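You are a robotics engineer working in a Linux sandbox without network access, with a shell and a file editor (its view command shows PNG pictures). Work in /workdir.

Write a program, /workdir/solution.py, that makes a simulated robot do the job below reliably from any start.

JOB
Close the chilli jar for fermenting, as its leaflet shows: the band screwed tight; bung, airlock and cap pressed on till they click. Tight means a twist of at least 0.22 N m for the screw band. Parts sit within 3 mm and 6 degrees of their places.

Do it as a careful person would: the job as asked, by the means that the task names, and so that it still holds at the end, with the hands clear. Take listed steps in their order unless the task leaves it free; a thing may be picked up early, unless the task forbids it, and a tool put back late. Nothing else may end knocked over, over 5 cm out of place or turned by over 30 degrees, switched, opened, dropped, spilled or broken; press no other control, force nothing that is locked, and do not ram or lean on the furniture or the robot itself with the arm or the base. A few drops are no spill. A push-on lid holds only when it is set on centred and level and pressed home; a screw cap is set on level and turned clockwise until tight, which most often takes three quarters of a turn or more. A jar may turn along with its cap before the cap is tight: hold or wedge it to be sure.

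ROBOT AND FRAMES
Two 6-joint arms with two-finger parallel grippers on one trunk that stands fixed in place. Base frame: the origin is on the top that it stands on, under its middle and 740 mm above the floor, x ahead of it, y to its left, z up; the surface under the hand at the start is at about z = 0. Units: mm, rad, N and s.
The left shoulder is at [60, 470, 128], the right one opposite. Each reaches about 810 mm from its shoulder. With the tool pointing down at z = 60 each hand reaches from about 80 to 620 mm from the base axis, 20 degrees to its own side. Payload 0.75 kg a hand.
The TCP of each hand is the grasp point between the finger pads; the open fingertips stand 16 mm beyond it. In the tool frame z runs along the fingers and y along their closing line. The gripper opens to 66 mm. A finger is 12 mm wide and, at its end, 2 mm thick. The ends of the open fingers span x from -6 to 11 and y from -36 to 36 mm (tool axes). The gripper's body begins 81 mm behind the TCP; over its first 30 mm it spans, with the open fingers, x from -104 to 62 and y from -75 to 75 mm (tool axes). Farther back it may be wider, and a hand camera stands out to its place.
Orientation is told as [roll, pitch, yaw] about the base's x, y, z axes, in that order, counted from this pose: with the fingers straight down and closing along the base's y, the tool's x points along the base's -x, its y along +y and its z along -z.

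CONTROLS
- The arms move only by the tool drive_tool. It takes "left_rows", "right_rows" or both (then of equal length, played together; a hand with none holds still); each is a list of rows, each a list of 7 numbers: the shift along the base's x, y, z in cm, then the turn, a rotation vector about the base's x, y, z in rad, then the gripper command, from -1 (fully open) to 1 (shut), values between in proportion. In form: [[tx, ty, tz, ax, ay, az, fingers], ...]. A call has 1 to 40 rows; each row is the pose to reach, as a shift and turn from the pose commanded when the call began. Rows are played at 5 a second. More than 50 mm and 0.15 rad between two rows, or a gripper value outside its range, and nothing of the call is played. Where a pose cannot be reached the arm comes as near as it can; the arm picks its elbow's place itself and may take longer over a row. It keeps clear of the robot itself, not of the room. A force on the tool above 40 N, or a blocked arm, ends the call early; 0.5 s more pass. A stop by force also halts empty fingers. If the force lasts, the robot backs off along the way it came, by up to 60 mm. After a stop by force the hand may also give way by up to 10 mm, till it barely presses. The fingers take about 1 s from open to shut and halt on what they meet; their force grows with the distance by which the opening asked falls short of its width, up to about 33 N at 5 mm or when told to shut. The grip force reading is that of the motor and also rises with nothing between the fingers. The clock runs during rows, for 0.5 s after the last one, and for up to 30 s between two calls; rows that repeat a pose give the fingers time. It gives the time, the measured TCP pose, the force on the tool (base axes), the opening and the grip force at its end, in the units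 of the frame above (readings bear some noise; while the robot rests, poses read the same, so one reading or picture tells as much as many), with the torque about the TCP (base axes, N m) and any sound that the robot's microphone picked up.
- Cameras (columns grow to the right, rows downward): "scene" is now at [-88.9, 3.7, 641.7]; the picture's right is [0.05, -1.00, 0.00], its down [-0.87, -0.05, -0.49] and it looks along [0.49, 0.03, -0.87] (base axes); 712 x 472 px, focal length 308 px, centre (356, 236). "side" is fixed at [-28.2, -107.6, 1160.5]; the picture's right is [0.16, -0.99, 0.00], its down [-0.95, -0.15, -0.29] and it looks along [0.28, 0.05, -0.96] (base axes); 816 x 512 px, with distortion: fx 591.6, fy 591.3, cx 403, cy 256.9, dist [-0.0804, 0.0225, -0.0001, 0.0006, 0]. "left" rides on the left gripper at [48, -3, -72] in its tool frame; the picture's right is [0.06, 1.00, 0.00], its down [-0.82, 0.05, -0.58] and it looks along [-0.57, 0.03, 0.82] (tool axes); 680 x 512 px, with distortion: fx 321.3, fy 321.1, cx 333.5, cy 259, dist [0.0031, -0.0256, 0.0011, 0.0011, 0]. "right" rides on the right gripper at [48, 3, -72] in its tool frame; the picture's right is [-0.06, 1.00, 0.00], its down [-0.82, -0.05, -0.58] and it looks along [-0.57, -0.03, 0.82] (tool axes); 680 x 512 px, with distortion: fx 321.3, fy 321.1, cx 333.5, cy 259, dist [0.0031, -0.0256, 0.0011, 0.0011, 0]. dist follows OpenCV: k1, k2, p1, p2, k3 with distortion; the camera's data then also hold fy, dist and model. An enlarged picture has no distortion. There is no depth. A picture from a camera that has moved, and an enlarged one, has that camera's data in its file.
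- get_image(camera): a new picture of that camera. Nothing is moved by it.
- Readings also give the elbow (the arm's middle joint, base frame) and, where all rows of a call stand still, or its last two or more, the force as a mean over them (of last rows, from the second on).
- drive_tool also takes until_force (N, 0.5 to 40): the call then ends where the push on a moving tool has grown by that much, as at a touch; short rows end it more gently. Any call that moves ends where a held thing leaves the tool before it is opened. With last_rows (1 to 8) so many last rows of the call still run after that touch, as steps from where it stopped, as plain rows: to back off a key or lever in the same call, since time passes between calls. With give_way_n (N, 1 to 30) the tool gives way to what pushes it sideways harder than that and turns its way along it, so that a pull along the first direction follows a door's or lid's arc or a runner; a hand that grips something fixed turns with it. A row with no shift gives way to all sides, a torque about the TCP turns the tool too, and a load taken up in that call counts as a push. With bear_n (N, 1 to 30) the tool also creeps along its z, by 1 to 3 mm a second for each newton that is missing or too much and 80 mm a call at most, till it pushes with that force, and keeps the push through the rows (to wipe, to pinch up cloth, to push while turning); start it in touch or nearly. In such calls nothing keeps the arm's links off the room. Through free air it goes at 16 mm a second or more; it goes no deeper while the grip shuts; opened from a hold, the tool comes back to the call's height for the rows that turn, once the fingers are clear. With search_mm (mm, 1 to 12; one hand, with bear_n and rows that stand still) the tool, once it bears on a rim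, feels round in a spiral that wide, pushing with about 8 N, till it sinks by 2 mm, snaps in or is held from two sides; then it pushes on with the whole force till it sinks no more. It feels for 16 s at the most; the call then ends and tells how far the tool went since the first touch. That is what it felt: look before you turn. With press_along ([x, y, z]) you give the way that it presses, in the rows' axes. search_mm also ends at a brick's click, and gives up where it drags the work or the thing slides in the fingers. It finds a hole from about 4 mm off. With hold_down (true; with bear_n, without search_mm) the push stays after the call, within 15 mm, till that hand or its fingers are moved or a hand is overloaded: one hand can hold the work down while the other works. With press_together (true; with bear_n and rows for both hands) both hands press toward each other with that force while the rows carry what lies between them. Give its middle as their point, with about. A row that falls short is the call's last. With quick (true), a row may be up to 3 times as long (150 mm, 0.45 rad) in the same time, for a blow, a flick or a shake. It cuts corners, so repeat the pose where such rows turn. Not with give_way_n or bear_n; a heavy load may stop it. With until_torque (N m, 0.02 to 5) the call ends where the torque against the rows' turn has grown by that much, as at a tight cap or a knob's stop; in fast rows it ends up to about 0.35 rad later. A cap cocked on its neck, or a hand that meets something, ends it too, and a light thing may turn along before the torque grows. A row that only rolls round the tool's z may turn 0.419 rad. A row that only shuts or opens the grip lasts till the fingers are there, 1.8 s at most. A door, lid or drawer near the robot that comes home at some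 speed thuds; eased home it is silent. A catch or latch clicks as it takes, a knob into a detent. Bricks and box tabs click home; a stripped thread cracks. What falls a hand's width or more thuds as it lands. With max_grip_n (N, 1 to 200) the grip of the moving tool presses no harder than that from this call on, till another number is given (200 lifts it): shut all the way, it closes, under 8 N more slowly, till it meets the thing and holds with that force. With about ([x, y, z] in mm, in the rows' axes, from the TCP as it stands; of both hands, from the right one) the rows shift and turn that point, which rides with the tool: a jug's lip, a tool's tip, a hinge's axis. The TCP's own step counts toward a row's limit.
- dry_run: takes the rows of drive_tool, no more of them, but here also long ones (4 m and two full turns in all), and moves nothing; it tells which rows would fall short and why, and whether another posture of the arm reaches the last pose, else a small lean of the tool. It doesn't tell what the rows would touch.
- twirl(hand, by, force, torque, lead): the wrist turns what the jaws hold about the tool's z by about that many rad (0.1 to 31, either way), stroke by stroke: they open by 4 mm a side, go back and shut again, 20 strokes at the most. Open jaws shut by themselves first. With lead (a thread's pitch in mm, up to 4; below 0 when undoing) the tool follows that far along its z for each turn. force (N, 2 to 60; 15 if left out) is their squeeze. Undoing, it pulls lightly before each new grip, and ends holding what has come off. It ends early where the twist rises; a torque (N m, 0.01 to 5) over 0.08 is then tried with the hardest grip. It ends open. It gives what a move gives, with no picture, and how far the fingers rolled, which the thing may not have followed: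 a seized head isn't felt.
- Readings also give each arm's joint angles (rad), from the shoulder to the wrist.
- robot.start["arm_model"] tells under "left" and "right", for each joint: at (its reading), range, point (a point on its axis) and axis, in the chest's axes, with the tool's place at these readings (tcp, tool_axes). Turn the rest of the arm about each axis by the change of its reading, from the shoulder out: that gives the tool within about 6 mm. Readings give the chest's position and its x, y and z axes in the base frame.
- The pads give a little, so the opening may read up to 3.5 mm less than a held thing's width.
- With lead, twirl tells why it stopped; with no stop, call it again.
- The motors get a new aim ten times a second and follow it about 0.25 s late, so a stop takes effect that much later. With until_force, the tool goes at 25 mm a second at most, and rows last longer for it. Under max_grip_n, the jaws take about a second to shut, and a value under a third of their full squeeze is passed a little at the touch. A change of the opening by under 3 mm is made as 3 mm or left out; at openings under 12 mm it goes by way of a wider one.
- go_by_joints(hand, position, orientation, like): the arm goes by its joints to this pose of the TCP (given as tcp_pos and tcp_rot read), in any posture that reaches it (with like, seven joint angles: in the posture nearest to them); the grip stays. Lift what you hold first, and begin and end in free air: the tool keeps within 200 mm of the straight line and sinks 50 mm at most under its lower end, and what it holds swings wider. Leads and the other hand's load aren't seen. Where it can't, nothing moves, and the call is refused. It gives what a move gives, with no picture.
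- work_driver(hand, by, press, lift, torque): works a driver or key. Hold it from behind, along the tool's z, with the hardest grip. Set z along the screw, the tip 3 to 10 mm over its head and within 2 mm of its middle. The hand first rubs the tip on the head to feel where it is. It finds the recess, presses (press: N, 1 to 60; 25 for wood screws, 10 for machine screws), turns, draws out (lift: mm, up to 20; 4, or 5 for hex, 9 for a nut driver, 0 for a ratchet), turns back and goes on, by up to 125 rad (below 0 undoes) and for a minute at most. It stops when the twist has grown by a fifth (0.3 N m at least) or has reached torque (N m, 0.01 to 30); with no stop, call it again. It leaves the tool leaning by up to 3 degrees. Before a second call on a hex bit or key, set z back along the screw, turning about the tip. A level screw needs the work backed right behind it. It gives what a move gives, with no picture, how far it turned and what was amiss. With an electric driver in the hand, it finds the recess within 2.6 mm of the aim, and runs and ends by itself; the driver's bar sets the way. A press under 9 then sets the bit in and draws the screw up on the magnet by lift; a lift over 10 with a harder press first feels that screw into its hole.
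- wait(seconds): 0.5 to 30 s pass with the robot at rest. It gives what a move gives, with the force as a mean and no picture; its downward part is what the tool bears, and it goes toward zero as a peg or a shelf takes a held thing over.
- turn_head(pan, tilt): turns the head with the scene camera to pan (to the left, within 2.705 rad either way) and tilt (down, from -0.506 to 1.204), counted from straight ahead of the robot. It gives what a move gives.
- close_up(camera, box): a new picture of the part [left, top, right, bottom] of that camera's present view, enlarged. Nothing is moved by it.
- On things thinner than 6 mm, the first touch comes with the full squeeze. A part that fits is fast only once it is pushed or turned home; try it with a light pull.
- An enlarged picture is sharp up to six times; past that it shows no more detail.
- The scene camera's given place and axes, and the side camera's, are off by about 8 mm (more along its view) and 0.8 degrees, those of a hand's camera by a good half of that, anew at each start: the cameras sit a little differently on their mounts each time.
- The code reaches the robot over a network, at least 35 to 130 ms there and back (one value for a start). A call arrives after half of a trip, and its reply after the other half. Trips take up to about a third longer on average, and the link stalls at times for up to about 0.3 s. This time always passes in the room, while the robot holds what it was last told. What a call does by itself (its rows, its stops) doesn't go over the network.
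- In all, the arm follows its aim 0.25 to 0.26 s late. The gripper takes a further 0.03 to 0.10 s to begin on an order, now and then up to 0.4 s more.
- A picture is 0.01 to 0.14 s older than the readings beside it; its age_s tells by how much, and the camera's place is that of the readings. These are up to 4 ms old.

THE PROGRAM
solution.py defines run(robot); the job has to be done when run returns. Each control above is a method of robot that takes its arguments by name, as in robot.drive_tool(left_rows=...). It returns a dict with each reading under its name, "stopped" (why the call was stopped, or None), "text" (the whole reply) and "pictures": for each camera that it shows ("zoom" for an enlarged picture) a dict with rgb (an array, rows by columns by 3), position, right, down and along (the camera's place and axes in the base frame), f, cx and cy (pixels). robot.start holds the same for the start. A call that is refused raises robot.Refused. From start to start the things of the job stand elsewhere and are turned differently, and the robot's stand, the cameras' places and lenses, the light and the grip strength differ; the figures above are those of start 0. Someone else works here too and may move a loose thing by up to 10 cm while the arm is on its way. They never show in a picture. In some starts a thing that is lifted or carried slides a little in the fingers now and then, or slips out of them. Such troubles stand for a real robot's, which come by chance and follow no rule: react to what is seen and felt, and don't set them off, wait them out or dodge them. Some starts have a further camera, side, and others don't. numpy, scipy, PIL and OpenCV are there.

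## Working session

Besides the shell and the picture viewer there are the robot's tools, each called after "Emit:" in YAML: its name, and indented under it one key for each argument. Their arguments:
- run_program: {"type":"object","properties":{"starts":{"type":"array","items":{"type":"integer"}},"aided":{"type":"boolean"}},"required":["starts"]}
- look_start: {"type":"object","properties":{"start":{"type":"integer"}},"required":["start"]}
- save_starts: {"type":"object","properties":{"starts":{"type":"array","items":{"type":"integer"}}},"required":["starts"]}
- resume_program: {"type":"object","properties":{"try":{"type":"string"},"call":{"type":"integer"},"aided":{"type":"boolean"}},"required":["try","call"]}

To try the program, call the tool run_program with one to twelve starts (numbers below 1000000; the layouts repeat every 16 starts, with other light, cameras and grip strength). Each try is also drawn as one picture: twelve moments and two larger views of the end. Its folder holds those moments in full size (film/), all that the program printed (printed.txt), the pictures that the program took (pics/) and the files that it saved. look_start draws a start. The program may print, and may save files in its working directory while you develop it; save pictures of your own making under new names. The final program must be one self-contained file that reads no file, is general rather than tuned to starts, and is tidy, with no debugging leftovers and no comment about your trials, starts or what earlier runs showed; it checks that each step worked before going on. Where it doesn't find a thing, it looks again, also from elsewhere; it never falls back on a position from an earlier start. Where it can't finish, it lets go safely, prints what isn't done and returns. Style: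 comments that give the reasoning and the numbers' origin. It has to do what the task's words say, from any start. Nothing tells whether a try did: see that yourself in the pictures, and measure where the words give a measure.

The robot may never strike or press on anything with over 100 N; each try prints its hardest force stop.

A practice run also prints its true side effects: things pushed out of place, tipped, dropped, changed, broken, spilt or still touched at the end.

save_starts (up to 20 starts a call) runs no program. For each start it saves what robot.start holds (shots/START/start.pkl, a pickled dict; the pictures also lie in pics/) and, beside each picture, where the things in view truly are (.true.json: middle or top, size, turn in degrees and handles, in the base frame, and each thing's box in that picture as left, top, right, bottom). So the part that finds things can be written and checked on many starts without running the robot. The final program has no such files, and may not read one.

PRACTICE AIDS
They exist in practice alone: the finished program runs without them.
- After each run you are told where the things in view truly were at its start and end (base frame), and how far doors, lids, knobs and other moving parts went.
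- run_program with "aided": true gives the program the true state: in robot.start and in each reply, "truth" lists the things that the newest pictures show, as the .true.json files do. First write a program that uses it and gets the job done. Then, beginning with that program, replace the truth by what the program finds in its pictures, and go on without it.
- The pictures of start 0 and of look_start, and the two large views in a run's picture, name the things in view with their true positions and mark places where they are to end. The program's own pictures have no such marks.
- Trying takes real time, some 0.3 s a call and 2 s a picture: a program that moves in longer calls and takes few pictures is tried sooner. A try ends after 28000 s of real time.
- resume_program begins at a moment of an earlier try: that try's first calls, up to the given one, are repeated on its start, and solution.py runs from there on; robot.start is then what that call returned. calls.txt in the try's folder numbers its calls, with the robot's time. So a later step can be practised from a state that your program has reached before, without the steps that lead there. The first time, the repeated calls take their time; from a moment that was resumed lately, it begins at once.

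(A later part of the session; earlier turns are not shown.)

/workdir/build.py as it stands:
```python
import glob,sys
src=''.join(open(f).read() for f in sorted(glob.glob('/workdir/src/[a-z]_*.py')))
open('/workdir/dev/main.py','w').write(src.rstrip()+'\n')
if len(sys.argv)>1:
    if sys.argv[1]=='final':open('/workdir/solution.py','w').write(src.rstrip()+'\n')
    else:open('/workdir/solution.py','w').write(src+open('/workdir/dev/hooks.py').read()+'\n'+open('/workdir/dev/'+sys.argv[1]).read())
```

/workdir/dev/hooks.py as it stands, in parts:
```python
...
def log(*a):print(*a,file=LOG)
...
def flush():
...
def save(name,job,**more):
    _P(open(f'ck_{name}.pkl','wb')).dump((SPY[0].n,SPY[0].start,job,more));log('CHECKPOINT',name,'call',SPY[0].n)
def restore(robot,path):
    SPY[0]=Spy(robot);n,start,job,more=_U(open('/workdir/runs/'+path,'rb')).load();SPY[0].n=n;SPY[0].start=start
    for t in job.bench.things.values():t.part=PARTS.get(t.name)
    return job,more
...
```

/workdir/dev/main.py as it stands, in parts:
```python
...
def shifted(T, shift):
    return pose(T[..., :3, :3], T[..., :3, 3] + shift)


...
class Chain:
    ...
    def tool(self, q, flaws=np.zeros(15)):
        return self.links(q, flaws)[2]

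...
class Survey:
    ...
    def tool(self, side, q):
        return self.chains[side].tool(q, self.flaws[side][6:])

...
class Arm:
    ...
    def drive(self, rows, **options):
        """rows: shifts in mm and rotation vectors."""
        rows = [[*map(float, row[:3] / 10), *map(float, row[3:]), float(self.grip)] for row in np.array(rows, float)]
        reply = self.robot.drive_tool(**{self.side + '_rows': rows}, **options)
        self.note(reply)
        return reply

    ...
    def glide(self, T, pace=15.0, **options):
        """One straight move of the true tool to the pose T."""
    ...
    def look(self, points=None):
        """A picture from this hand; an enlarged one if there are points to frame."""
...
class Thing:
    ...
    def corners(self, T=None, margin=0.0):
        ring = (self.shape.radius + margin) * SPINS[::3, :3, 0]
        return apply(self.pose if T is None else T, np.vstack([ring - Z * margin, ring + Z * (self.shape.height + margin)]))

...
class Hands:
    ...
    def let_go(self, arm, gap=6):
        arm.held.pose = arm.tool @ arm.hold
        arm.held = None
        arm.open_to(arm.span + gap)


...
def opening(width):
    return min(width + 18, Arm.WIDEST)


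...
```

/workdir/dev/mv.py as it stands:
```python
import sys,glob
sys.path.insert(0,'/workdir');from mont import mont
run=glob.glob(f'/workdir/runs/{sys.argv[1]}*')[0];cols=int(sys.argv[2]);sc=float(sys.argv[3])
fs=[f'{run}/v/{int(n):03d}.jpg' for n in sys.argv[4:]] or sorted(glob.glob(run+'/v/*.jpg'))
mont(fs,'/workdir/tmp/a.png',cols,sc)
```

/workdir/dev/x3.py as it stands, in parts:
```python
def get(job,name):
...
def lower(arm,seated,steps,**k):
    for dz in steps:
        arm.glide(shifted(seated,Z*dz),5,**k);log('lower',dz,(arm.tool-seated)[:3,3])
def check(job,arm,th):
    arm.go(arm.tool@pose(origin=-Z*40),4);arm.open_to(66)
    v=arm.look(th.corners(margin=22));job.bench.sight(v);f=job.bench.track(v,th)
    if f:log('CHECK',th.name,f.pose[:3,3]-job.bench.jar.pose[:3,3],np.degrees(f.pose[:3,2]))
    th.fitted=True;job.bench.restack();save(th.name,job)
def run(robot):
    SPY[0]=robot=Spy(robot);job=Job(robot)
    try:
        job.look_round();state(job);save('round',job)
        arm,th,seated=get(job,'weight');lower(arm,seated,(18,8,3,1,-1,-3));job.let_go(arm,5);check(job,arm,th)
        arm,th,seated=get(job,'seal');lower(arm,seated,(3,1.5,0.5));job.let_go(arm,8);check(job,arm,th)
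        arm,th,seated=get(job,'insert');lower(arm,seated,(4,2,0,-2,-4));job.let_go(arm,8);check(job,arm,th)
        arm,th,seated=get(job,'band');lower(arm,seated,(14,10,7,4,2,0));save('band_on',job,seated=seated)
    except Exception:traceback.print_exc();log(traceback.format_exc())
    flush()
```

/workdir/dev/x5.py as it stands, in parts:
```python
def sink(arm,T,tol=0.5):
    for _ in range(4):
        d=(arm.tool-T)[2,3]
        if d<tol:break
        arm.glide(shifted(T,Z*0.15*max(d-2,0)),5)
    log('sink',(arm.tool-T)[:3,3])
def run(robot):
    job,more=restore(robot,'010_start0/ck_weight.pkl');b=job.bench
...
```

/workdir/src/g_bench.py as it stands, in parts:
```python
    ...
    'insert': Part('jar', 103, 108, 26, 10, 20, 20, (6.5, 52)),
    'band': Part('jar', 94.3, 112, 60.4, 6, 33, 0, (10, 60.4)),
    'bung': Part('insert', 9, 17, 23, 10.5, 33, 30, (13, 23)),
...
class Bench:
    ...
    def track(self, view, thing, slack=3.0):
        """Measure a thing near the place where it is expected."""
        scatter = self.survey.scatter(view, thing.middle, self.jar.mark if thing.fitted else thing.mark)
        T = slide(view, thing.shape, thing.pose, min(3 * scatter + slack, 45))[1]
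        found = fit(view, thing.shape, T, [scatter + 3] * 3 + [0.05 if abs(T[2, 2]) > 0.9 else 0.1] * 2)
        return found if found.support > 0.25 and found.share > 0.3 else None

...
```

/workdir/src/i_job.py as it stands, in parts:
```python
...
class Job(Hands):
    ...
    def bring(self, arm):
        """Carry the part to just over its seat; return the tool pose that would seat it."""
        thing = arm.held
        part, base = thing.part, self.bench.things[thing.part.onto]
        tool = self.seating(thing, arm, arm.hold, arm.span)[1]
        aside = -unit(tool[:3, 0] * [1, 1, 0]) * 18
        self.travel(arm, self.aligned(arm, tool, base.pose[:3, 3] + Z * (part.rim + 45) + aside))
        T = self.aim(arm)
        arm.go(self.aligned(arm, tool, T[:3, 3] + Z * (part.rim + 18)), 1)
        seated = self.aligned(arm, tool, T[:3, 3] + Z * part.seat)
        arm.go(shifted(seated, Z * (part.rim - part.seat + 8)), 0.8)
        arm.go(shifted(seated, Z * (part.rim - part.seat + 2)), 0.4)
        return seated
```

View /workdir/tmp/a.png

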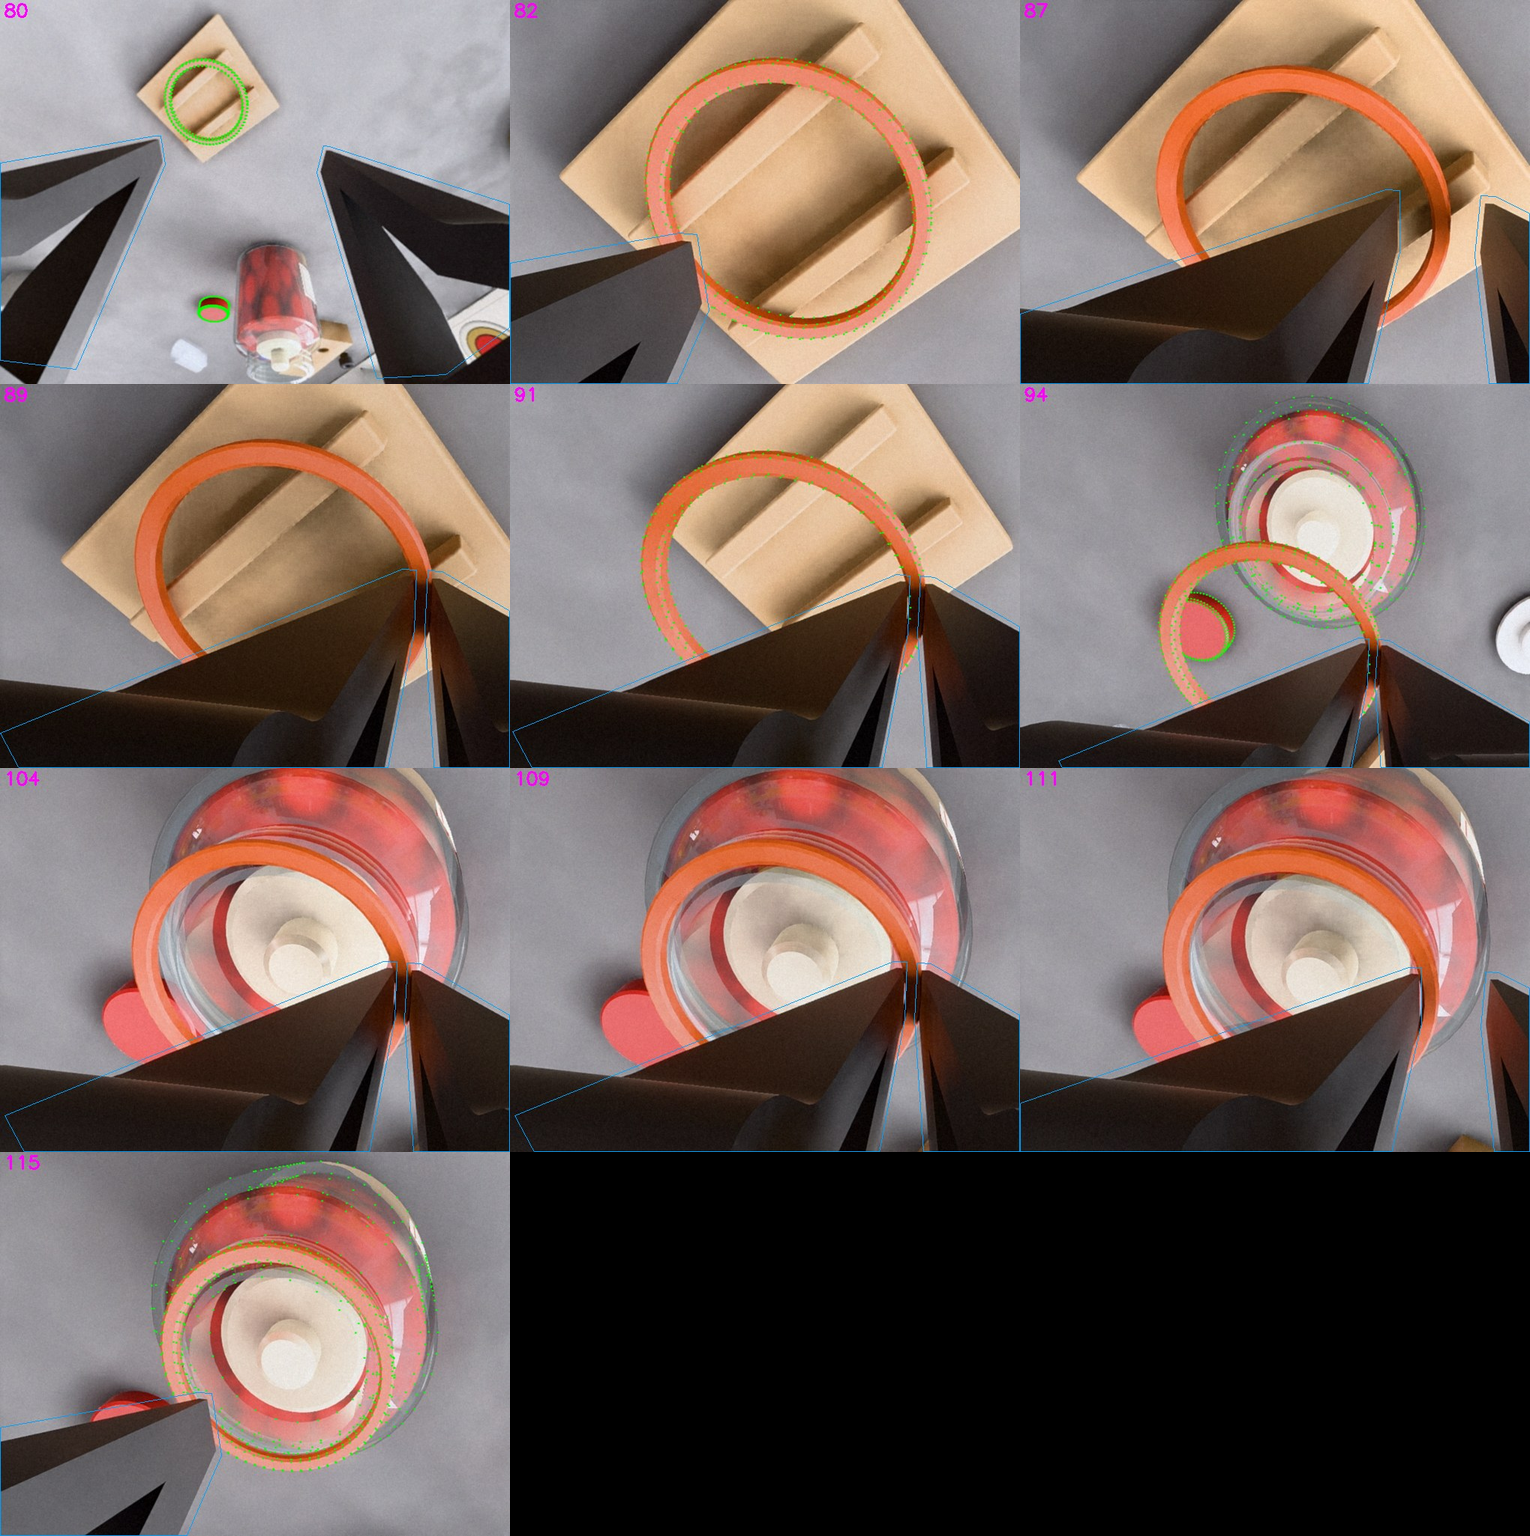

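```bash
cd /workdir
python3 - <<'EOF'
s=open('/workdir/dev/x3.py').read()
lib=s[:s.index('def run(robot)')]+'''def sink(arm,T,tol=0.5):
    for _ in range(4):
        d=(arm.tool-T)[2,3]
        if d<tol:break
        arm.glide(shifted(T,Z*0.15*max(d-2,0)),5)
    log('sink',(arm.tool-T)[:3,3])
'''
open('/workdir/dev/lib.py','w').write(lib)
b=open('/workdir/build.py').read()
b=b.replace("open('/workdir/dev/hooks.py').read()+'\\n'","open('/workdir/dev/hooks.py').read()+'\\n'+open('/workdir/dev/lib.py').read()+'\\n'")
open('/workdir/build.py','w').write(b)
EOF
sed -i 's/arm.go(shifted(seated, Z \* (part.rim - part.seat + 2)), 0.4)/arm.go(shifted(seated, Z * (part.rim - part.seat + 3)), 0.8)/; s/arm.go(shifted(seated, Z \* (part.rim - part.seat + 8)), 0.8)/arm.go(shifted(seated, Z * (part.rim - part.seat + 8)), 1.5)/; s/(part.rim + 18)), 1)/(part.rim + 18)), 2)/' src/i_job.py
cat > dev/x6.py <<'EOF'
def run(robot):
    job,more=restore(robot,'015_start0/ck_seal.pkl');b=job.bench
    try:
        arm,th,seated=get(job,'insert');lower(arm,seated,(4,2,0,-1.5));arm.look(th.corners(arm.tool@arm.hold,12));job.let_go(arm,8);check(job,arm,th)
        arm,th,seated=get(job,'band');lower(arm,seated,(14,10,7));arm.look(th.corners(arm.tool@arm.hold,12));save('band_on',job,seated=seated)
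        lower(arm,seated,(5,3,1));arm.look(th.corners(arm.tool@arm.hold,12))
    except Exception:traceback.print_exc();log(traceback.format_exc())
    flush()
EOF
python3 build.py x6.py
```

```text
(no output)
```

Emit:
resume_program:
  try: "015_start0"
  call: 115

```text
start 0: the program ran to its end; ended at 219 s after 67 calls; force stops 0; side effects: fj band is still touched; picture: runs/016_start0/film.png
truly, at the start (base frame, mm): chilli jar middle [244.0, 145.0, 53.0], turned 110.0 degrees; stoneware weight middle [338.0, 231.0, 11.0], turned -140.0 degrees; rubber seal middle [140.0, 297.0, 18.0], turned 55.0 degrees; lid insert middle [382.0, 151.0, 9.0], turned -54.0 degrees; airlock float middle [292.0, -2.0, 18.0], turned -159.0 degrees; screw band middle [383.0, 362.0, 10.0], turned -52.0 degrees; rubber bung middle [447.0, -39.0, 9.0], turned 165.0 degrees; airlock middle [201.0, -90.0, 16.0], turned -40.0 degrees; airlock cap middle [203.0, 41.0, 7.0], turned -119.0 degrees; oak stave middle [377.0, -425.0, 49.0], turned 180.0 degrees; fermenting jar leaflet middle [614.0, 255.0, 133.0], turned -89.0 degrees; oak stave middle [377.0, -387.0, 49.0], turned 180.0 degrees; oak stave middle [423.0, -425.0, 49.0], turned 180.0 degrees; oak stave middle [377.0, -349.0, 49.0], turned 180.0 degrees; oak stave middle [423.0, -387.0, 49.0], turned 180.0 degrees; top hoop middle [255.0, -470.0, 7.0], turned 90.0 degrees
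truly, at the end (base frame, mm): chilli jar middle [244.0, 145.0, 53.0], turned 110.0 degrees; stoneware weight middle [244.0, 146.0, 91.0], turned 130.0 degrees; rubber seal middle [244.0, 146.0, 106.0], turned 65.0 degrees; lid insert middle [243.0, 145.0, 113.0], turned -25.0 degrees; airlock float middle [292.0, -2.0, 18.0], turned -159.0 degrees; screw band middle [304.0, 471.0, 307.0], turned 38.0 degrees; rubber bung middle [447.0, -39.0, 9.0], turned 165.0 degrees; airlock middle [201.0, -90.0, 16.0], turned -40.0 degrees; airlock cap middle [203.0, 41.0, 7.0], turned -119.0 degrees; oak stave middle [377.0, -425.0, 49.0], turned 180.0 degrees; oak stave middle [377.0, -387.0, 49.0], turned 180.0 degrees; oak stave middle [423.0, -425.0, 49.0], turned 180.0 degrees; oak stave middle [377.0, -349.0, 49.0], turned 180.0 degrees; oak stave middle [423.0, -387.0, 49.0], turned 180.0 degrees; top hoop middle [255.0, -470.0, 7.0], turned 90.0 degrees; oak stave middle [423.0, -349.0, 49.0], turned 180.0 degrees
Traceback (most recent call last):
  File "solution.py", line 1509, in run
    arm,th,seated=get(job,'band');lower(arm,seated,(14,10,7));arm.look(th.corners(arm.tool@arm.hold,12));save('band_on',job,seated=seated)
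                  ~~~^^^^^^^^^^^^
  File "solution.py", line 1484, in get
    if t.pose is None:job.find(t)
                      ~~~~~~~~^^^
  File "solution.py", line 1224, in find
    for views, reach in searches():
                        ~~~~~~~~^^
  File "solution.py", line 1221, in searches
    arm = self.look_down(np.r_[spot, 0])
  File "solution.py", line 1194, in look_down
    self.use(arm)
    ~~~~~~~~^^^^^
  File "solution.py", line 1148, in use
    self.calibrate(arm)
    ~~~~~~~~~~~~~~^^^^^
  File "solution.py", line 1155, in calibrate
    aim = np.r_[(near.mean(0) + self.bench.jar.middle[:2]) / 2, 0]
                                ^^^^^^^^^^^^^^^^^^^^^
  File "solution.py", line 914, in middle
    return apply(self.pose, self.shape.middle[None])[0]
           ~~~~~^^^^^^^^^^^^^^^^^^^^^^^^^^^^^^^^^^^^
  File "solution.py", line 51, in apply
    return points @ np.swapaxes(T[..., :3, :3], -1, -2) + T[..., None, :3, 3]
                                ~^^^^^^^^^^^^^
TypeError: 'NoneType' object is not subscriptable
```

```bash
cd /workdir && cut -c1-200 runs/016_start0/log.txt; python3 dev/mv.py 016_start0 4 0.55
```

```text
grasp left 1.507859016767025 0.0
  #116 t151 l n2 [0. 0. 0.]  p [267.7, 150.2, 155.1] F [0.4, -1.9, -2.4] T [-0.02, 0.08, 0.07] w 65.6 0.1
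  #117 t153 l n5 [ 77.23  -9.51 -25.46]  p [343.3, 141.1, 134.7] F [-6.7, 6.9, -3.0] T [-0.02, -0.07, 0.09] w 65.6 0.0
  #118 t154 l n4 [ 36.71   6.49 -43.18]  p [382.3, 144.4, 96.2] F [1.2, -0.8, 3.7] T [0.05, 0.11, 0.06] w 65.6 0.0
  v119 insert sup 0.51 sh 1.00 at [378.9 153.    0.5] ax [-0.2 -0.2 57.3] d [-0.1 -0.   0.6]
  v119 float sup 0.65 sh 1.00 at [289.2  -2.6  -1. ] ax [ 0.2  0.6 57.3] d [-0.6 -2.3 -0.5]
  v119 bung sup 0.60 sh 1.00 at [446.  -38.9  -1.8] ax [-0.4 -0.3 57.3] d [ 0.9 -1.9 -1.8]
  #120 t156 l n4 [ -2.92  -2.18 -40.98]  p [381.3, 145.3, 56.0] F [1.5, -1.0, 3.5] T [0.01, 0.11, 0.12] w 65.6 0.0
  v121 insert sup 0.54 sh 1.00 at [379.2 152.7  -0.1] ax [-0.  -0.4 57.3] d [-0.2  0.1 -0.4]
  v121 insert sup 0.35 sh 1.00 at [379.3 152.6  12.7] ax [  0.    0.3 -57.3] d [-0.1 -1.  -3.4]
  #122 t158 l n2 [0. 0. 0.]  p [380.9, 145.3, 54.4] F [2.2, -2.3, 2.5] T [0.05, 0.11, 0.0] w 44.8 0.0
  #123 t159 l n2 [ -0.23  -1.01 -13.6 ]  p [381.0, 144.3, 42.3] F [1.6, -0.1, 4.2] T [0.03, 0.08, -0.06] w 44.8 0.1
  #124 t160 l n2 [  0.51  -0.02 -10.29]  p [381.5, 144.1, 32.2] F [1.2, -1.5, 3.9] T [0.01, 0.07, -0.07] w 44.8 0.1
  #125 t161 l n2 [-0.22  0.   -6.21]  p [381.2, 143.5, 26.0] F [2.0, -1.1, 3.0] T [0.04, 0.11, 0.01] w 44.8 0.0
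  #126 t163 l n4 [0. 0. 0.] {'max_grip_n': 20} p [380.4, 145.0, 24.7] F [-2.7, 3.4, 2.3] T [-0.13, -0.07, 0.06] w 25.0 18.1
  #127 t165 l n4 [ 2.48 -2.31 45.87]  p [379.5, 145.5, 55.4] F [-0.1, 0.9, -5.3] T [0.01, -0.15, 0.02] w 25.0 18.3
CHECKPOINT insert_held call 127
  #128 t166 l n6 [-70.37 -13.91  91.88]  p [313.4, 125.5, 154.6] F [6.7, -8.9, 0.1] T [-0.03, -0.05, -0.08] w 25.0 18.7
  #129 t168 l n5 [-60.9   -2.25  24.19]  p [254.8, 122.0, 181.3] F [5.5, -8.1, 1.2] T [-0.1, 0.0, -0.1] w 25.0 18.4
  v130 insert sup 0.52 sh 0.78 at [252.6 129.4 156.5] ax [ 0.1 -0.3 57.3] d [-0.3  0.3  0.6]
  v130 cap sup 0.68 sh 1.00 at [201.5  41.6   1.2] ax [-0.5  0.5 57.3] d [0.2 0.5 1.2]
  v130 jar sup 0.51 sh 0.47 at [240.8 146.    0.4] ax [ 0.1 -0.2 57.3] d [-0.4  0.5 -0. ]
  #131 t170 l n4 [-11.12  15.65 -32.02]  p [244.3, 139.0, 149.9] F [5.1, -8.8, 0.8] T [0.12, -0.02, 0.0] w 25.0 18.2
  #132 t171 l n2 [ -1.28  -0.5  -16.68]  p [242.0, 140.2, 140.5] F [1.3, -0.8, 3.1] T [0.08, -0.02, 0.1] w 25.0 18.8
  #133 t172 l n2 [ 0.97 -1.14 -5.81]  p [242.2, 139.5, 135.2] F [0.9, -0.8, 2.6] T [0.14, -0.04, -0.05] w 25.0 18.2
CHECKPOINT insert_over call 133
  #134 t173 l n2 [ 2.12  0.31 -4.52]  p [242.3, 138.9, 130.5] F [0.3, -1.5, 3.8] T [0.09, -0.03, -0.08] w 25.0 18.4
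lower 4 [-0.42 -0.07  3.82]
  #135 t174 l n2 [ 0.79  0.26 -1.81]  p [242.6, 138.5, 129.1] F [-0.6, -2.2, 6.9] T [0.21, -0.01, -0.04] w 25.0 18.7
lower 2 [-0.11 -0.47  2.43]
  #136 t175 l n2 [ 0.59  0.71 -0.59]  p [242.5, 138.5, 129.1] F [1.4, -3.4, 10.6] T [0.22, 0.18, -0.07] w 25.0 18.4
lower 0 [-0.2  -0.46  2.39]
  #137 t176 l n2 [ 0.22  0.42 -4.72]  p [242.6, 138.4, 129.0] F [-2.9, 2.9, 11.4] T [0.03, 0.03, -0.06] w 25.0 18.7
lower -1.5 [-0.09 -0.56  2.28]
  #139 t178 l n2 [0. 0. 0.]  p [242.9, 138.6, 129.1] F [-1.5, 1.9, -0.5] T [-0.07, 0.0, 0.01] w 33.9 0.1
  #140 t179 l n4 [ 0.63 -0.84 51.1 ]  p [241.9, 141.0, 161.8] F [0.0, 1.2, -5.0] T [-0.11, -0.01, -0.05] w 33.9 0.0
  #141 t180 l n2 [ 0.64 -1.73  7.46]  p [243.2, 139.1, 168.6] F [0.3, -0.1, -5.8] T [-0.06, -0.08, -0.06] w 33.9 0.0
  #142 t181 l n2 [0. 0. 0.]  p [243.1, 138.8, 170.7] F [1.6, -2.9, -2.8] T [0.08, 0.13, -0.05] w 65.9 0.1
  v143 jar sup 0.50 sh 0.40 at [240.7 146.    0.4] ax [ 0.1 -0.1 57.3] d [-0.4  0.1  0.1]
  v143 cap sup 0.70 sh 0.70 at [201.2  41.8   0.9] ax [-0.1  0.8 57.3] d [-0.1  0.6  0.8]
  v143 float sup 0.67 sh 0.63 at [290.3  -1.1  -0.1] ax [-0.2  0.6 57.3] d [-0.1 -0.4 -0.2]
  v143 insert sup 0.49 sh 1.00 at [240.4 146.1 104.2] ax [ 0.2 -0.1 57.3] d [-0.2  0.1  0.3]
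CHECK insert [ -0.48  -0.08 104.13] [ 0.21 -0.12 57.3 ]
CHECKPOINT insert call 143
grasp left 1.5205894316326685 0.0
  #144 t183 l n2 [0. 0. 0.]  p [243.4, 138.4, 171.1] F [1.5, -1.5, -1.8] T [0.04, 0.08, -0.08] w 65.9 0.1
  #145 t185 l n8 [126.85 169.44 -42.12]  p [370.8, 306.5, 133.1] F [6.2, -5.4, 1.3] T [0.11, 0.02, 0.04] w 65.9 0.1
  #146 t186 l n5 [ 14.21  52.56 -46.83]  p [385.9, 358.6, 90.8] F [0.5, -0.8, 3.6] T [0.0, 0.1, 0.0] w 65.9 0.1
  v147 band sup 0.62 sh 1.00 at [378.8 363.5  -2.8] ax [-0.1 -0.1 57.3] d [-0.1 -0.7 -2.7]
  v147 float sup 0.66 sh 1.00 at [289.7  -0.9  -1.7] ax [ 0.2  0.4 57.3] d [-0.6 -1.8 -0.4]
  #148 t188 l n4 [ -2.65  -3.84 -40.73]  p [385.4, 355.7, 51.4] F [0.6, -0.1, 3.2] T [-0.04, 0.11, -0.03] w 65.9 0.0
  #149 t189 l n2 [0.64 4.73 5.19]  p [382.3, 358.2, 50.4] F [7.4, -3.7, -1.8] T [0.0, 0.1, -0.01] w 65.9 0.1
  #150 t190 l n2 [ 4.41 -1.97 -1.69]  p [382.4, 358.3, 50.5] F [-7.7, 2.0, -0.3] T [-0.08, -0.01, 0.07] w 65.9 0.0
  #151 t191 l n2 [ 1.45 -0.39  0.25]  p [384.1, 357.5, 51.1] F [-6.5, 2.0, 0.2] T [-0.05, -0.04, 0.12] w 65.9 0.0
  v152 band sup 0.60 sh 1.00 at [378.6 363.2  -1.5] ax [ 0.  -0.5 57.3] d [-0.1 -0.3 -1.9]
  v152 band sup 0.24 sh 1.00 at [378.6 363.   17. ] ax [ -0.2   0.3 -57.3] d [-0.  -0.  -1.6]
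  #153 t192 l n2 [0. 0. 0.]  p [384.4, 357.4, 51.2] F [-6.3, 1.3, 0.3] T [-0.03, -0.08, 0.08] w 65.9 0.0
  #154 t193 l n2 [ -4.15   1.06 -16.83]  p [386.4, 356.5, 38.8] F [0.8, -0.7, 3.4] T [0.06, 0.07, 0.0] w 65.9 0.0
  #155 t194 l n2 [-1.76 -1.5   4.95]  p [383.2, 358.6, 37.7] F [8.3, -1.8, -1.8] T [0.0, 0.09, -0.05] w 65.9 0.0
  #156 t195 l n2 [ 3.43 -3.1  -1.97]  p [383.0, 357.7, 37.6] F [-5.8, 2.3, -0.2] T [0.04, 0.02, -0.11] w 65.9 0.1
  #157 t196 l n2 [1.06 0.05 0.29]  p [383.7, 357.3, 37.9] F [-7.3, 3.5, -0.3] T [-0.08, -0.07, -0.02] w 65.9 0.1
  #158 t197 l n2 [ -4.15   1.3  -14.82]  p [384.9, 356.5, 28.2] F [2.2, 0.9, 3.2] T [-0.01, 0.11, -0.04] w 65.9 0.0
  #159 t198 l n2 [-0.2   2.88 -7.43]  p [383.7, 356.0, 20.4] F [1.0, -2.2, 3.2] T [0.08, 0.1, 0.01] w 65.9 0.0
  #160 t199 l n2 [1.02 1.35 6.26]  p [382.8, 358.5, 19.8] F [7.3, -3.1, -1.9] T [-0.02, 0.02, 0.13] w 65.9 0.2
  #161 t200 l n2 [ 4.4  -6.06  3.96]  p [382.4, 358.0, 20.1] F [1.2, 1.3, -5.5] T [0.02, 0.06, -0.08] w 65.9 0.1
  #162 t201 l n2 [ 1.29 -1.46 -0.29]  p [384.6, 356.0, 21.6] F [-2.7, 0.4, -3.3] T [0.07, 0.11, 0.04] w 65.9 0.0
  #163 t202 l n2 [-6.21  4.11 -5.95]  p [384.7, 357.3, 20.5] F [4.4, -0.3, 0.0] T [-0.03, 0.12, -0.05] w 65.9 0.0
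  #164 t204 l n4 [0. 0. 0.] {'max_grip_n': 33} p [384.4, 357.2, 20.5] F [2.1, -0.9, -0.1] T [0.07, -0.13, -0.03] w 58.2 32.9
  #165 t205 l n4 [ 3.94 -1.1  41.5 ]  p [382.4, 359.0, 55.3] F [-0.3, 0.0, -4.3] T [-0.09, -0.08, 0.01] w 58.2 32.8
CHECKPOINT band_held call 165
  #166 t207 l n9 [ -75.48 -177.09  102.07]  p [311.9, 182.4, 160.9] F [-4.1, 8.0, -3.2] T [-0.08, -0.06, -0.09] w 58.2 33.1
  #167 t209 l n5 [-60.64 -59.66  18.92]  p [252.3, 123.8, 179.5] F [-2.8, 6.4, -3.3] T [-0.05, 0.05, -0.07] w 58.2 33.1
  v168 band sup 0.62 sh 0.88 at [249.8 131.5 157.3] ax [-0.1  0.1 57.3] d [ 0.   0.3 -0. ]
  v168 jar sup 0.47 sh 0.27 at [240.5 145.9   0.4] ax [ 0.3  0.1 57.3] d [0.  0.2 0.1]
  v168 jar sup 0.47 sh 0.27 at [240.5 145.9   0.4] ax [ 0.3  0.1 57.3] d [0.  0.2 0.1]
TROUBLE the jar is not where it was
  #169 t212 l n11 [ 82.33 279.86 112.62]  p [335.1, 395.5, 296.7] F [6.7, -3.1, 3.9] T [0.05, -0.03, 0.08] w 58.2 33.0
  #170 t214 l n5 [-30.67  74.12  21.54]  p [306.5, 471.3, 317.7] F [3.6, -1.8, 1.3] T [-0.02, -0.06, 0.06] w 58.2 33.2
  v173 jar sup 0.48 sh 0.58 at [240.4 145.9   1. ] ax [-0.2 -0.1 57.3] d [ 1.9  1.7 -3.7]
  v173 jar sup 0.10 sh 0.98 at [159.6  39.3 -15.6] ax [-0.1  0.3 57.3] d [ 1.6  2.  -0.7]
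  v173 jar sup 0.48 sh 0.58 at [240.6 146.    0.4] ax [-0.2 -0.  57.3] d [ 1.8  0.4 -1.2]
  v173 jar sup 0.32 sh 0.55 at [254.6 153.4 -12.1] ax [ 0.2 -0.1 57.3] d [ 1.8  0.8 -4.2]
  v173 jar sup 0.22 sh 0.91 at [200.  127.9   2.6] ax [ 0.6  0.3 57.3] d [ 0.7  1.5 -2.2]
  v176 jar sup 0.48 sh 0.58 at [240.6 145.9   0.5] ax [-0.2 -0.  57.3] d [ 3.7  1.7 -3.3]
  v176 jar sup 0.11 sh 0.98 at [159.7  41.6 -14.8] ax [ 0.5  0.2 57.3] d [2.3 1.9 0.2]
  v176 jar sup 0.48 sh 0.58 at [240.8 146.   -0. ] ax [-0.2  0.  57.3] d [-0.3  0.3 -2.7]
  v176 jar sup 0.49 sh 0.58 at [241.1 146.1  -0.5] ax [-0.2  0.  57.3] d [-1.1  0.5 -1. ]
  v176 jar sup 0.31 sh 0.85 at [227.2 138.8  15.5] ax [ 0.1  0.1 57.3] d [ 4.8  0.2 -1. ]
  v178 jar sup 0.16 sh 0.65 at [ 218.4 -403.   -10. ] ax [-0.1  0.8 57.3] d [ 0.5  1.1 -0.2]
  v178 jar sup 0.16 sh 0.64 at [ 208.9 -392.3    6.5] ax [-0.   0.9 57.3] d [-1.5  1.2 -1.8]
  v178 jar sup 0.11 sh 0.98 at [162.   32.6 -17. ] ax [ 0.5 -0.1 57.3] d [ 2.6 -2.1 -1.5]
  v178 jar sup 0.16 sh 0.65 at [ 203.6 -399.7   -9.4] ax [-0.1  0.1 57.3] d [-2.7 -1.9 -0.3]
  v179 jar sup 0.50 sh 0.58 at [240.1 145.9   1.8] ax [-0.2 -0.1 57.3] d [ 1.5  1.1 -3.1]
  v179 jar sup 0.50 sh 0.58 at [240.3 145.9   1.3] ax [-0.2 -0.1 57.3] d [-0.1  0.5 -1.2]
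  v179 jar sup 0.45 sh 0.08 at [572.5 134.8   3.7] ax [-0.1  0.  57.3] d [ 1.2 -0.  -0.3]
  v179 jar sup 0.31 sh 0.56 at [254.  153.1 -10.9] ax [ 0.3 -0.  57.3] d [ 0.8  0.8 -3.2]
  v179 jar sup 0.27 sh 0.84 at [226.2 142.1  15.7] ax [-0.2 -0.2 57.3] d [ 4.4  1.7 -0.8]
  v180 jar sup 0.20 sh 0.28 at [549.3 407.8  -8.8] ax [ 0.1  0.1 57.3] d [ 1.8 -2.1 -1.4]
  v180 jar sup 0.38 sh 0.24 at [247.9 149.8  -0.8] ax [ 0.2 -0.  57.3] d [ 0.1 -1.3 -0.3]
  v180 jar sup 0.20 sh 0.28 at [551.6 409.2 -11.1] ax [ 0.   0.1 57.3] d [ 1.9 -3.6 -1.6]
  v180 jar sup 0.30 sh 0.31 at [237.4 144.2  12.8] ax [-0.1  0.1 57.3] d [ 0.6 -3.7 -1.4]
  v181 jar sup 0.27 sh 0.15 at [170.7  55.5  -8.8] ax [ 0.1 -0.1 57.3] d [3.1 0.9 1.4]
  v181 jar sup 0.20 sh 0.24 at [154.6  42.5  -0.9] ax [ 0.2 -0.2 57.3] d [-0.  -0.5 -0.7]
  #182 t219 r n2 [0. 0. 0.]  p [300.1, -471.1, 323.8] F [0.2, -0.4, -0.1] T [0.0, -0.03, 0.0] w 65.9 0.0
Traceback (most recent call last):
  File "solution.py", line 1509, in run
    arm,th,seated=get(job,'band');lower(arm,seated,(14,10,7));arm.look(th.corners(arm.tool@arm.hold,12));save('band_on',job,seated=seated)
                  ~~~^^^^^^^^^^^^
  File "solution.py", line 1484, in get
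    if t.pose is None:job.find(t)
                      ~~~~~~~~^^^
  File "solution.py", line 1224, in find
    for views, reach in searches():
                        ~~~~~~~~^^
  File "solution.py", line 1221, in searches
    arm = self.look_down(np.r_[spot, 0])
  File "solution.py", line 1194, in look_down
    self.use(arm)
    ~~~~~~~~^^^^^
  File "solution.py", line 1148, in use
    self.calibrate(arm)
    ~~~~~~~~~~~~~~^^^^^
  File "solution.py", line 1155, in calibrate
    aim = np.r_[(near.mean(0) + self.bench.jar.middle[:2]) / 2, 0]
                                ^^^^^^^^^^^^^^^^^^^^^
  File "solution.py", line 914, in middle
    return apply(self.pose, self.shape.middle[None])[0]
           ~~~~~^^^^^^^^^^^^^^^^^^^^^^^^^^^^^^^^^^^^
  File "solution.py", line 51, in apply
    return points @ np.swapaxes(T[..., :3, :3], -1, -2) + T[..., None, :3, 3]
                                ~^^^^^^^^^^^^^
TypeError: 'NoneType' object is not subscriptable
```

View /workdir/tmp/a.png

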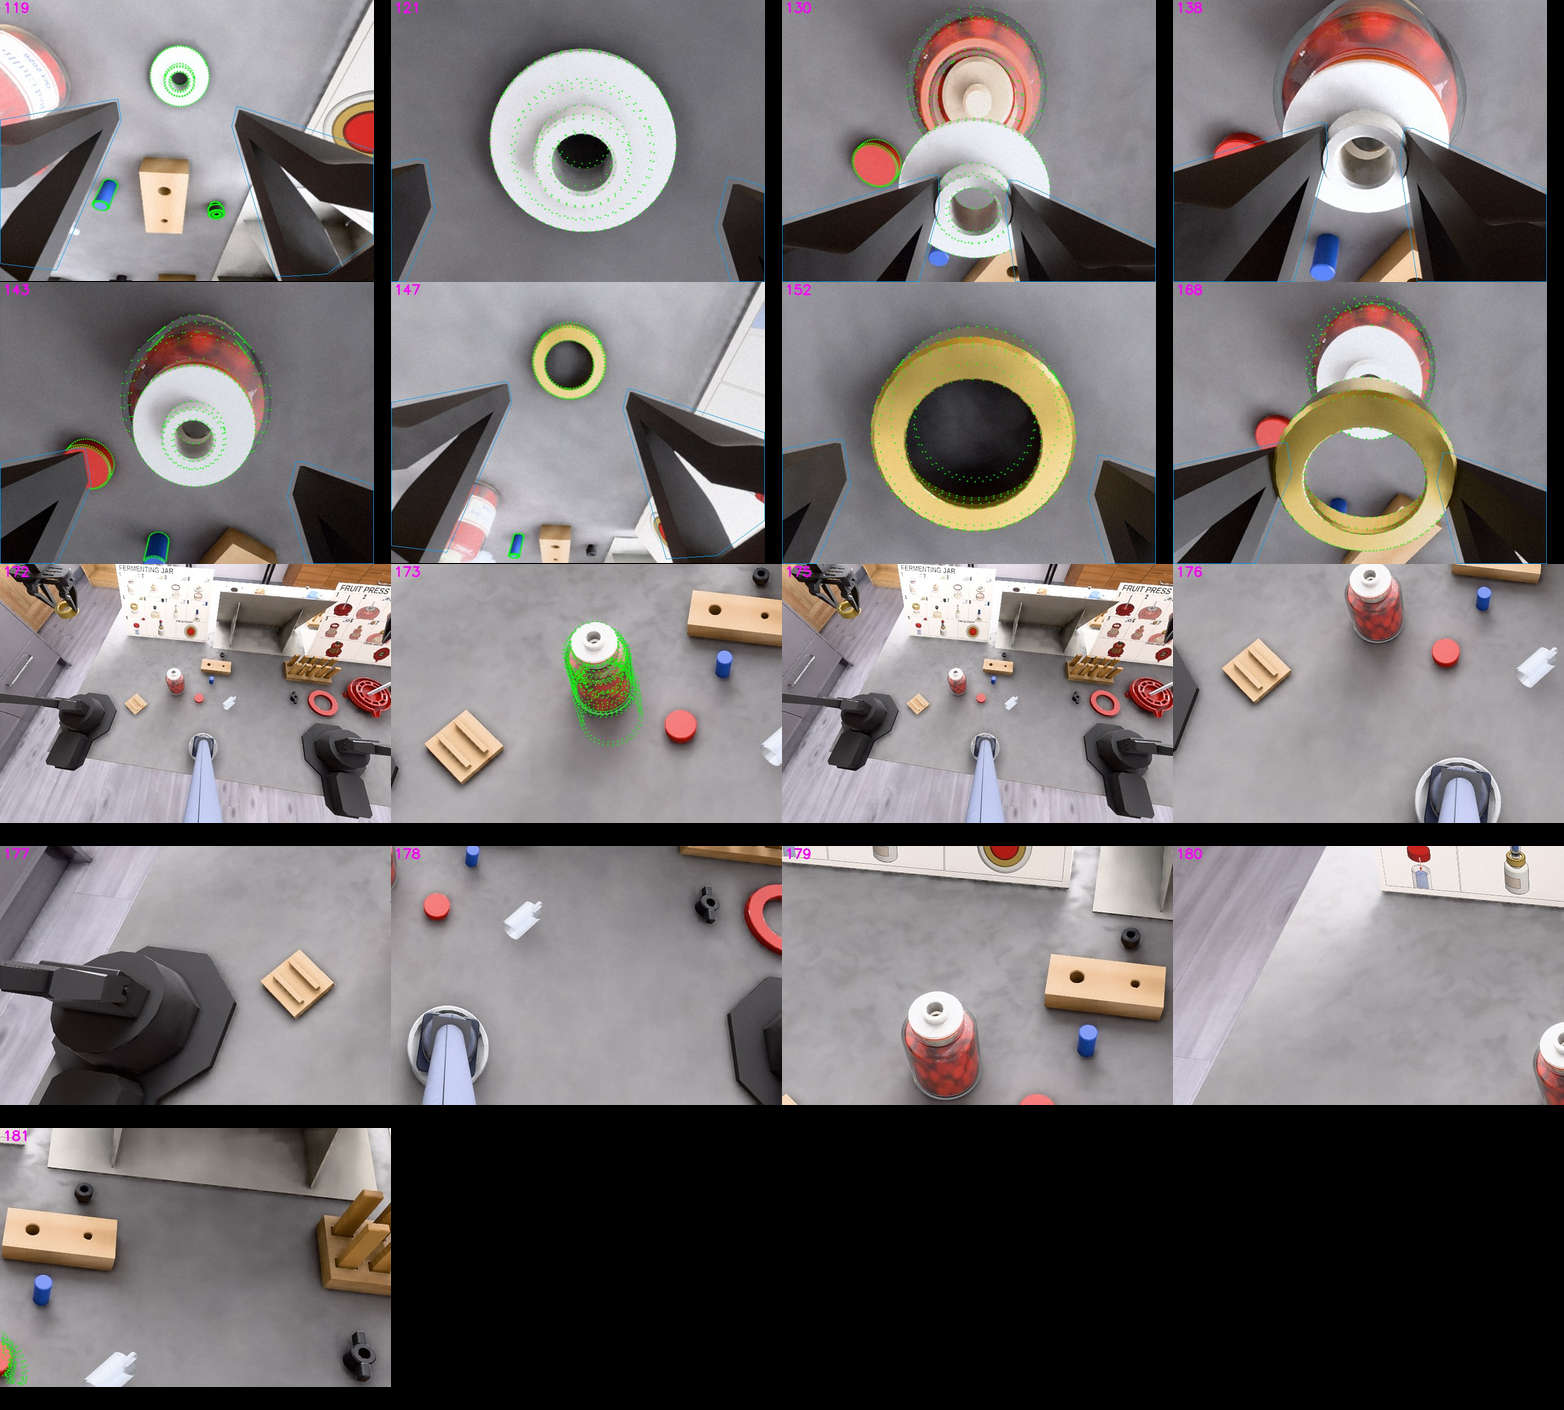

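```bash
cd /workdir
sed -i 's/found.share > 0.3 else None/found.share > 0.2 else None/; s/Part(.jar., 103, 108/Part('"'jar'"', 104, 108/; s/94.3, 112/95, 112/' src/g_bench.py
cat > dev/x6.py <<'EOF'
def run(robot):
    job,more=restore(robot,'016_start0/ck_band_held.pkl');b=job.bench
    try:
        arm,th,seated=get(job,'band');lower(arm,seated,(14,11,9,7));arm.look(th.corners(arm.tool@arm.hold,12))
        for dz in (5.5,4,2.5,1,0):
            lower(arm,seated,(dz,))
            if arm.force[2]>7:break
        arm.look(th.corners(arm.tool@arm.hold,12));save('band_on',job,seated=seated)
        for k in range(8):
            arm.drive(np.outer([.5,1,1],[0,0,-.15,0,0,-.3]));log('turn',k,(arm.tool-seated)[:3,3],arm.q[5])
        arm.look(th.corners(arm.tool@arm.hold,12))
    except Exception:traceback.print_exc();log(traceback.format_exc())
    flush()
EOF
python3 build.py x6.py
```

```text
(no output)
```

Emit:
resume_program:
  try: "016_start0"
  call: 165

```text
start 0: the program ran to its end; ended at 232 s after 27 calls; force stops 0; side effects: fj band is still touched; picture: runs/017_start0/film.png
truly, at the start (base frame, mm): chilli jar middle [244.0, 145.0, 53.0], turned 110.0 degrees; stoneware weight middle [338.0, 231.0, 11.0], turned -140.0 degrees; rubber seal middle [140.0, 297.0, 18.0], turned 55.0 degrees; lid insert middle [382.0, 151.0, 9.0], turned -54.0 degrees; airlock float middle [292.0, -2.0, 18.0], turned -159.0 degrees; screw band middle [383.0, 362.0, 10.0], turned -52.0 degrees; rubber bung middle [447.0, -39.0, 9.0], turned 165.0 degrees; airlock middle [201.0, -90.0, 16.0], turned -40.0 degrees; airlock cap middle [203.0, 41.0, 7.0], turned -119.0 degrees; oak stave middle [377.0, -425.0, 49.0], turned 180.0 degrees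; fermenting jar leaflet middle [614.0, 255.0, 133.0], turned -89.0 degrees; oak stave middle [377.0, -387.0, 49.0], turned 180.0 degrees; oak stave middle [423.0, -425.0, 49.0], turned 180.0 degrees; oak stave middle [377.0, -349.0, 49.0], turned 180.0 degrees; oak stave middle [423.0, -387.0, 49.0], turned 180.0 degrees; top hoop middle [255.0, -470.0, 7.0], turned 90.0 degrees
truly, at the end (base frame, mm): chilli jar middle [243.0, 145.0, 53.0], turned 109.0 degrees; stoneware weight middle [244.0, 145.0, 91.0], turned 130.0 degrees; rubber seal middle [243.0, 146.0, 106.0], turned 65.0 degrees; lid insert middle [243.0, 146.0, 113.0], turned -25.0 degrees; airlock float middle [292.0, -2.0, 18.0], turned -159.0 degrees; screw band middle [243.0, 145.0, 110.0], turned -158.0 degrees; rubber bung middle [447.0, -39.0, 9.0], turned 165.0 degrees; airlock middle [201.0, -90.0, 16.0], turned -40.0 degrees; airlock cap middle [203.0, 41.0, 7.0], turned -119.0 degrees; seal rest middle [140.0, 297.0, 8.0], turned 55.0 degrees; airlock holder middle [370.0, -15.0, 13.0], turned -90.0 degrees; oak stave middle [377.0, -425.0, 49.0], turned 180.0 degrees; oak stave middle [377.0, -387.0, 49.0], turned 180.0 degrees; oak stave middle [423.0, -425.0, 49.0], turned 180.0 degrees; oak stave middle [377.0, -349.0, 49.0], turned 180.0 degrees; oak stave middle [423.0, -387.0, 49.0], turned 180.0 degrees
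```

```bash
cd /workdir && cut -c1-200 runs/017_start0/log.txt; python3 dev/mv.py 017_start0 4 0.55
```

```text
  #166 t207 l n9 [ -75.48 -177.09  102.07]  p [311.6, 182.2, 160.9] F [-5.3, 6.6, -2.7] T [-0.04, -0.11, -0.12] w 58.2 32.9
  #167 t209 l n5 [-60.33 -59.46  18.92]  p [252.7, 123.7, 178.9] F [-3.9, 7.8, -4.0] T [-0.1, 0.0, -0.1] w 58.2 33.0
  v168 band sup 0.61 sh 0.88 at [250.4 131.7 156.9] ax [-0.1 -0.1 57.3] d [ 0.   0.3 -0. ]
  v168 jar sup 0.52 sh 0.29 at [241.8 146.1   0.1] ax [-0.7  0.  57.3] d [ 0.7 -0.1 -0.2]
  #169 t211 l n4 [-10.44  16.73 -26.6 ]  p [244.9, 136.6, 151.9] F [5.4, -8.3, 0.9] T [0.11, -0.01, 0.07] w 58.2 33.3
  #170 t212 l n2 [-1.67  1.86 -1.7 ]  p [243.7, 138.4, 150.1] F [4.6, -8.1, 0.4] T [0.09, 0.02, 0.09] w 58.2 32.9
  #171 t212 l n2 [ -0.26  -0.44 -16.34]  p [242.8, 137.7, 140.1] F [1.2, -0.5, 3.6] T [0.1, 0.0, -0.05] w 58.2 33.0
  #172 t214 l n2 [0.94 1.26 1.61]  p [243.7, 138.1, 136.7] F [4.1, -6.9, 1.3] T [0.06, 0.1, -0.06] w 58.2 32.5
  #173 t214 l n2 [-1.09  0.02 -1.5 ]  p [242.8, 139.0, 133.1] F [4.5, -8.6, 0.2] T [0.05, 0.02, -0.06] w 58.2 33.8
  #174 t215 l n2 [ 4.29 -1.92  6.62]  p [241.3, 139.4, 135.0] F [-1.0, -1.3, -5.0] T [0.07, -0.01, 0.1] w 58.2 33.3
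  #175 t216 l n2 [ 3.13 -1.69 -5.42]  p [243.8, 138.0, 136.3] F [-5.1, 6.5, -1.7] T [0.01, 0.09, 0.09] w 58.2 33.0
CHECKPOINT band_over call 175
  #176 t218 l n3 [ -4.06   3.27 -11.59]  p [244.0, 138.4, 131.6] F [-0.5, -1.0, 3.9] T [0.09, 0.02, 0.05] w 58.2 32.9
lower 14 [ 0.86 -0.01 16.35]
  #177 t219 l n3 [-1.55 -0.41 -5.41]  p [243.6, 138.8, 125.7] F [-0.1, 1.0, 1.6] T [-0.07, -0.02, 0.11] w 58.2 32.9
lower 11 [ 0.46  0.4  10.51]
  #178 t220 l n2 [-0.69 -0.5   4.12]  p [243.5, 138.4, 124.4] F [3.6, -6.2, 0.9] T [0.08, 0.01, 0.07] w 58.2 32.5
lower 9 [0.38 0.01 9.19]
  #179 t221 l n2 [-0.37 -0.07 -8.02]  p [243.1, 137.8, 122.1] F [2.1, -4.9, 6.0] T [0.33, -0.19, 0.05] w 58.2 33.8
lower 7 [ 0.01 -0.58  6.88]
  #181 t222 l n2 [ 1.96 -2.27  2.79]  p [243.2, 137.8, 122.1] F [-2.6, 6.9, -1.0] T [-0.07, -0.21, 0.01] w 58.2 33.0
lower 5.5 [ 0.1  -0.59  6.9 ]
  #182 t223 l n2 [-1.69  3.55 -7.28]  p [243.1, 137.7, 122.1] F [-0.7, 2.4, 8.3] T [-0.04, 0.07, -0.05] w 58.2 33.3
lower 4 [ 0.   -0.68  6.89]
CHECKPOINT band_on call 183
  #184 t224 l n3 [ 0.    0.   -0.15]  p [242.7, 137.4, 121.6] F [1.5, -2.9, 12.3] T [0.31, 0.04, 0.1] w 58.2 32.8
turn 0 [-0.39 -0.99  6.38] -0.25225540836706306
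  #185 t225 l n3 [ 0.    0.   -0.15]  p [242.2, 137.4, 121.2] F [1.1, -2.5, 13.1] T [0.3, -0.11, 0.11] w 58.2 32.5
turn 1 [-0.91 -1.05  6.02] -0.5624796886386307
  #186 t226 l n3 [ 0.    0.   -0.15]  p [241.6, 137.7, 120.9] F [-1.4, 1.7, 9.8] T [0.07, -0.3, 0.12] w 58.2 33.8
turn 2 [-1.53 -0.8   5.77] -0.8657268423025625
  #187 t227 l n3 [ 0.    0.   -0.15]  p [241.1, 138.1, 120.6] F [-3.1, 2.2, 7.2] T [-0.11, -0.31, 0.13] w 58.2 33.1
turn 3 [-2.06 -0.48  5.54] -1.181308921838066
  #188 t228 l n3 [ 0.    0.   -0.15]  p [240.8, 138.6, 120.4] F [-3.8, 5.9, 7.7] T [0.01, -0.16, 0.11] w 58.2 32.3
turn 4 [-2.4  -0.03  5.41] -1.4809854255483557
  #189 t230 l n3 [ 0.    0.   -0.15]  p [240.7, 139.1, 120.0] F [-1.7, 3.6, 9.8] T [0.23, -0.11, 0.13] w 58.2 32.9
turn 5 [-2.54  0.4   5.11] -1.7924746750161589
  #190 t231 l n3 [ 0.    0.   -0.15]  p [240.8, 139.6, 119.5] F [-5.0, 6.0, 7.3] T [-0.12, -0.09, 0.11] w 58.2 32.7
turn 6 [-2.46  0.88  4.67] -2.0883662507070664
  #191 t232 l n3 [ 0.    0.   -0.15]  p [240.9, 140.5, 119.1] F [-2.2, 5.2, 8.3] T [0.18, -0.07, 0.19] w 58.2 33.3
turn 7 [-2.39  1.77  4.31] -2.38784338560363
```

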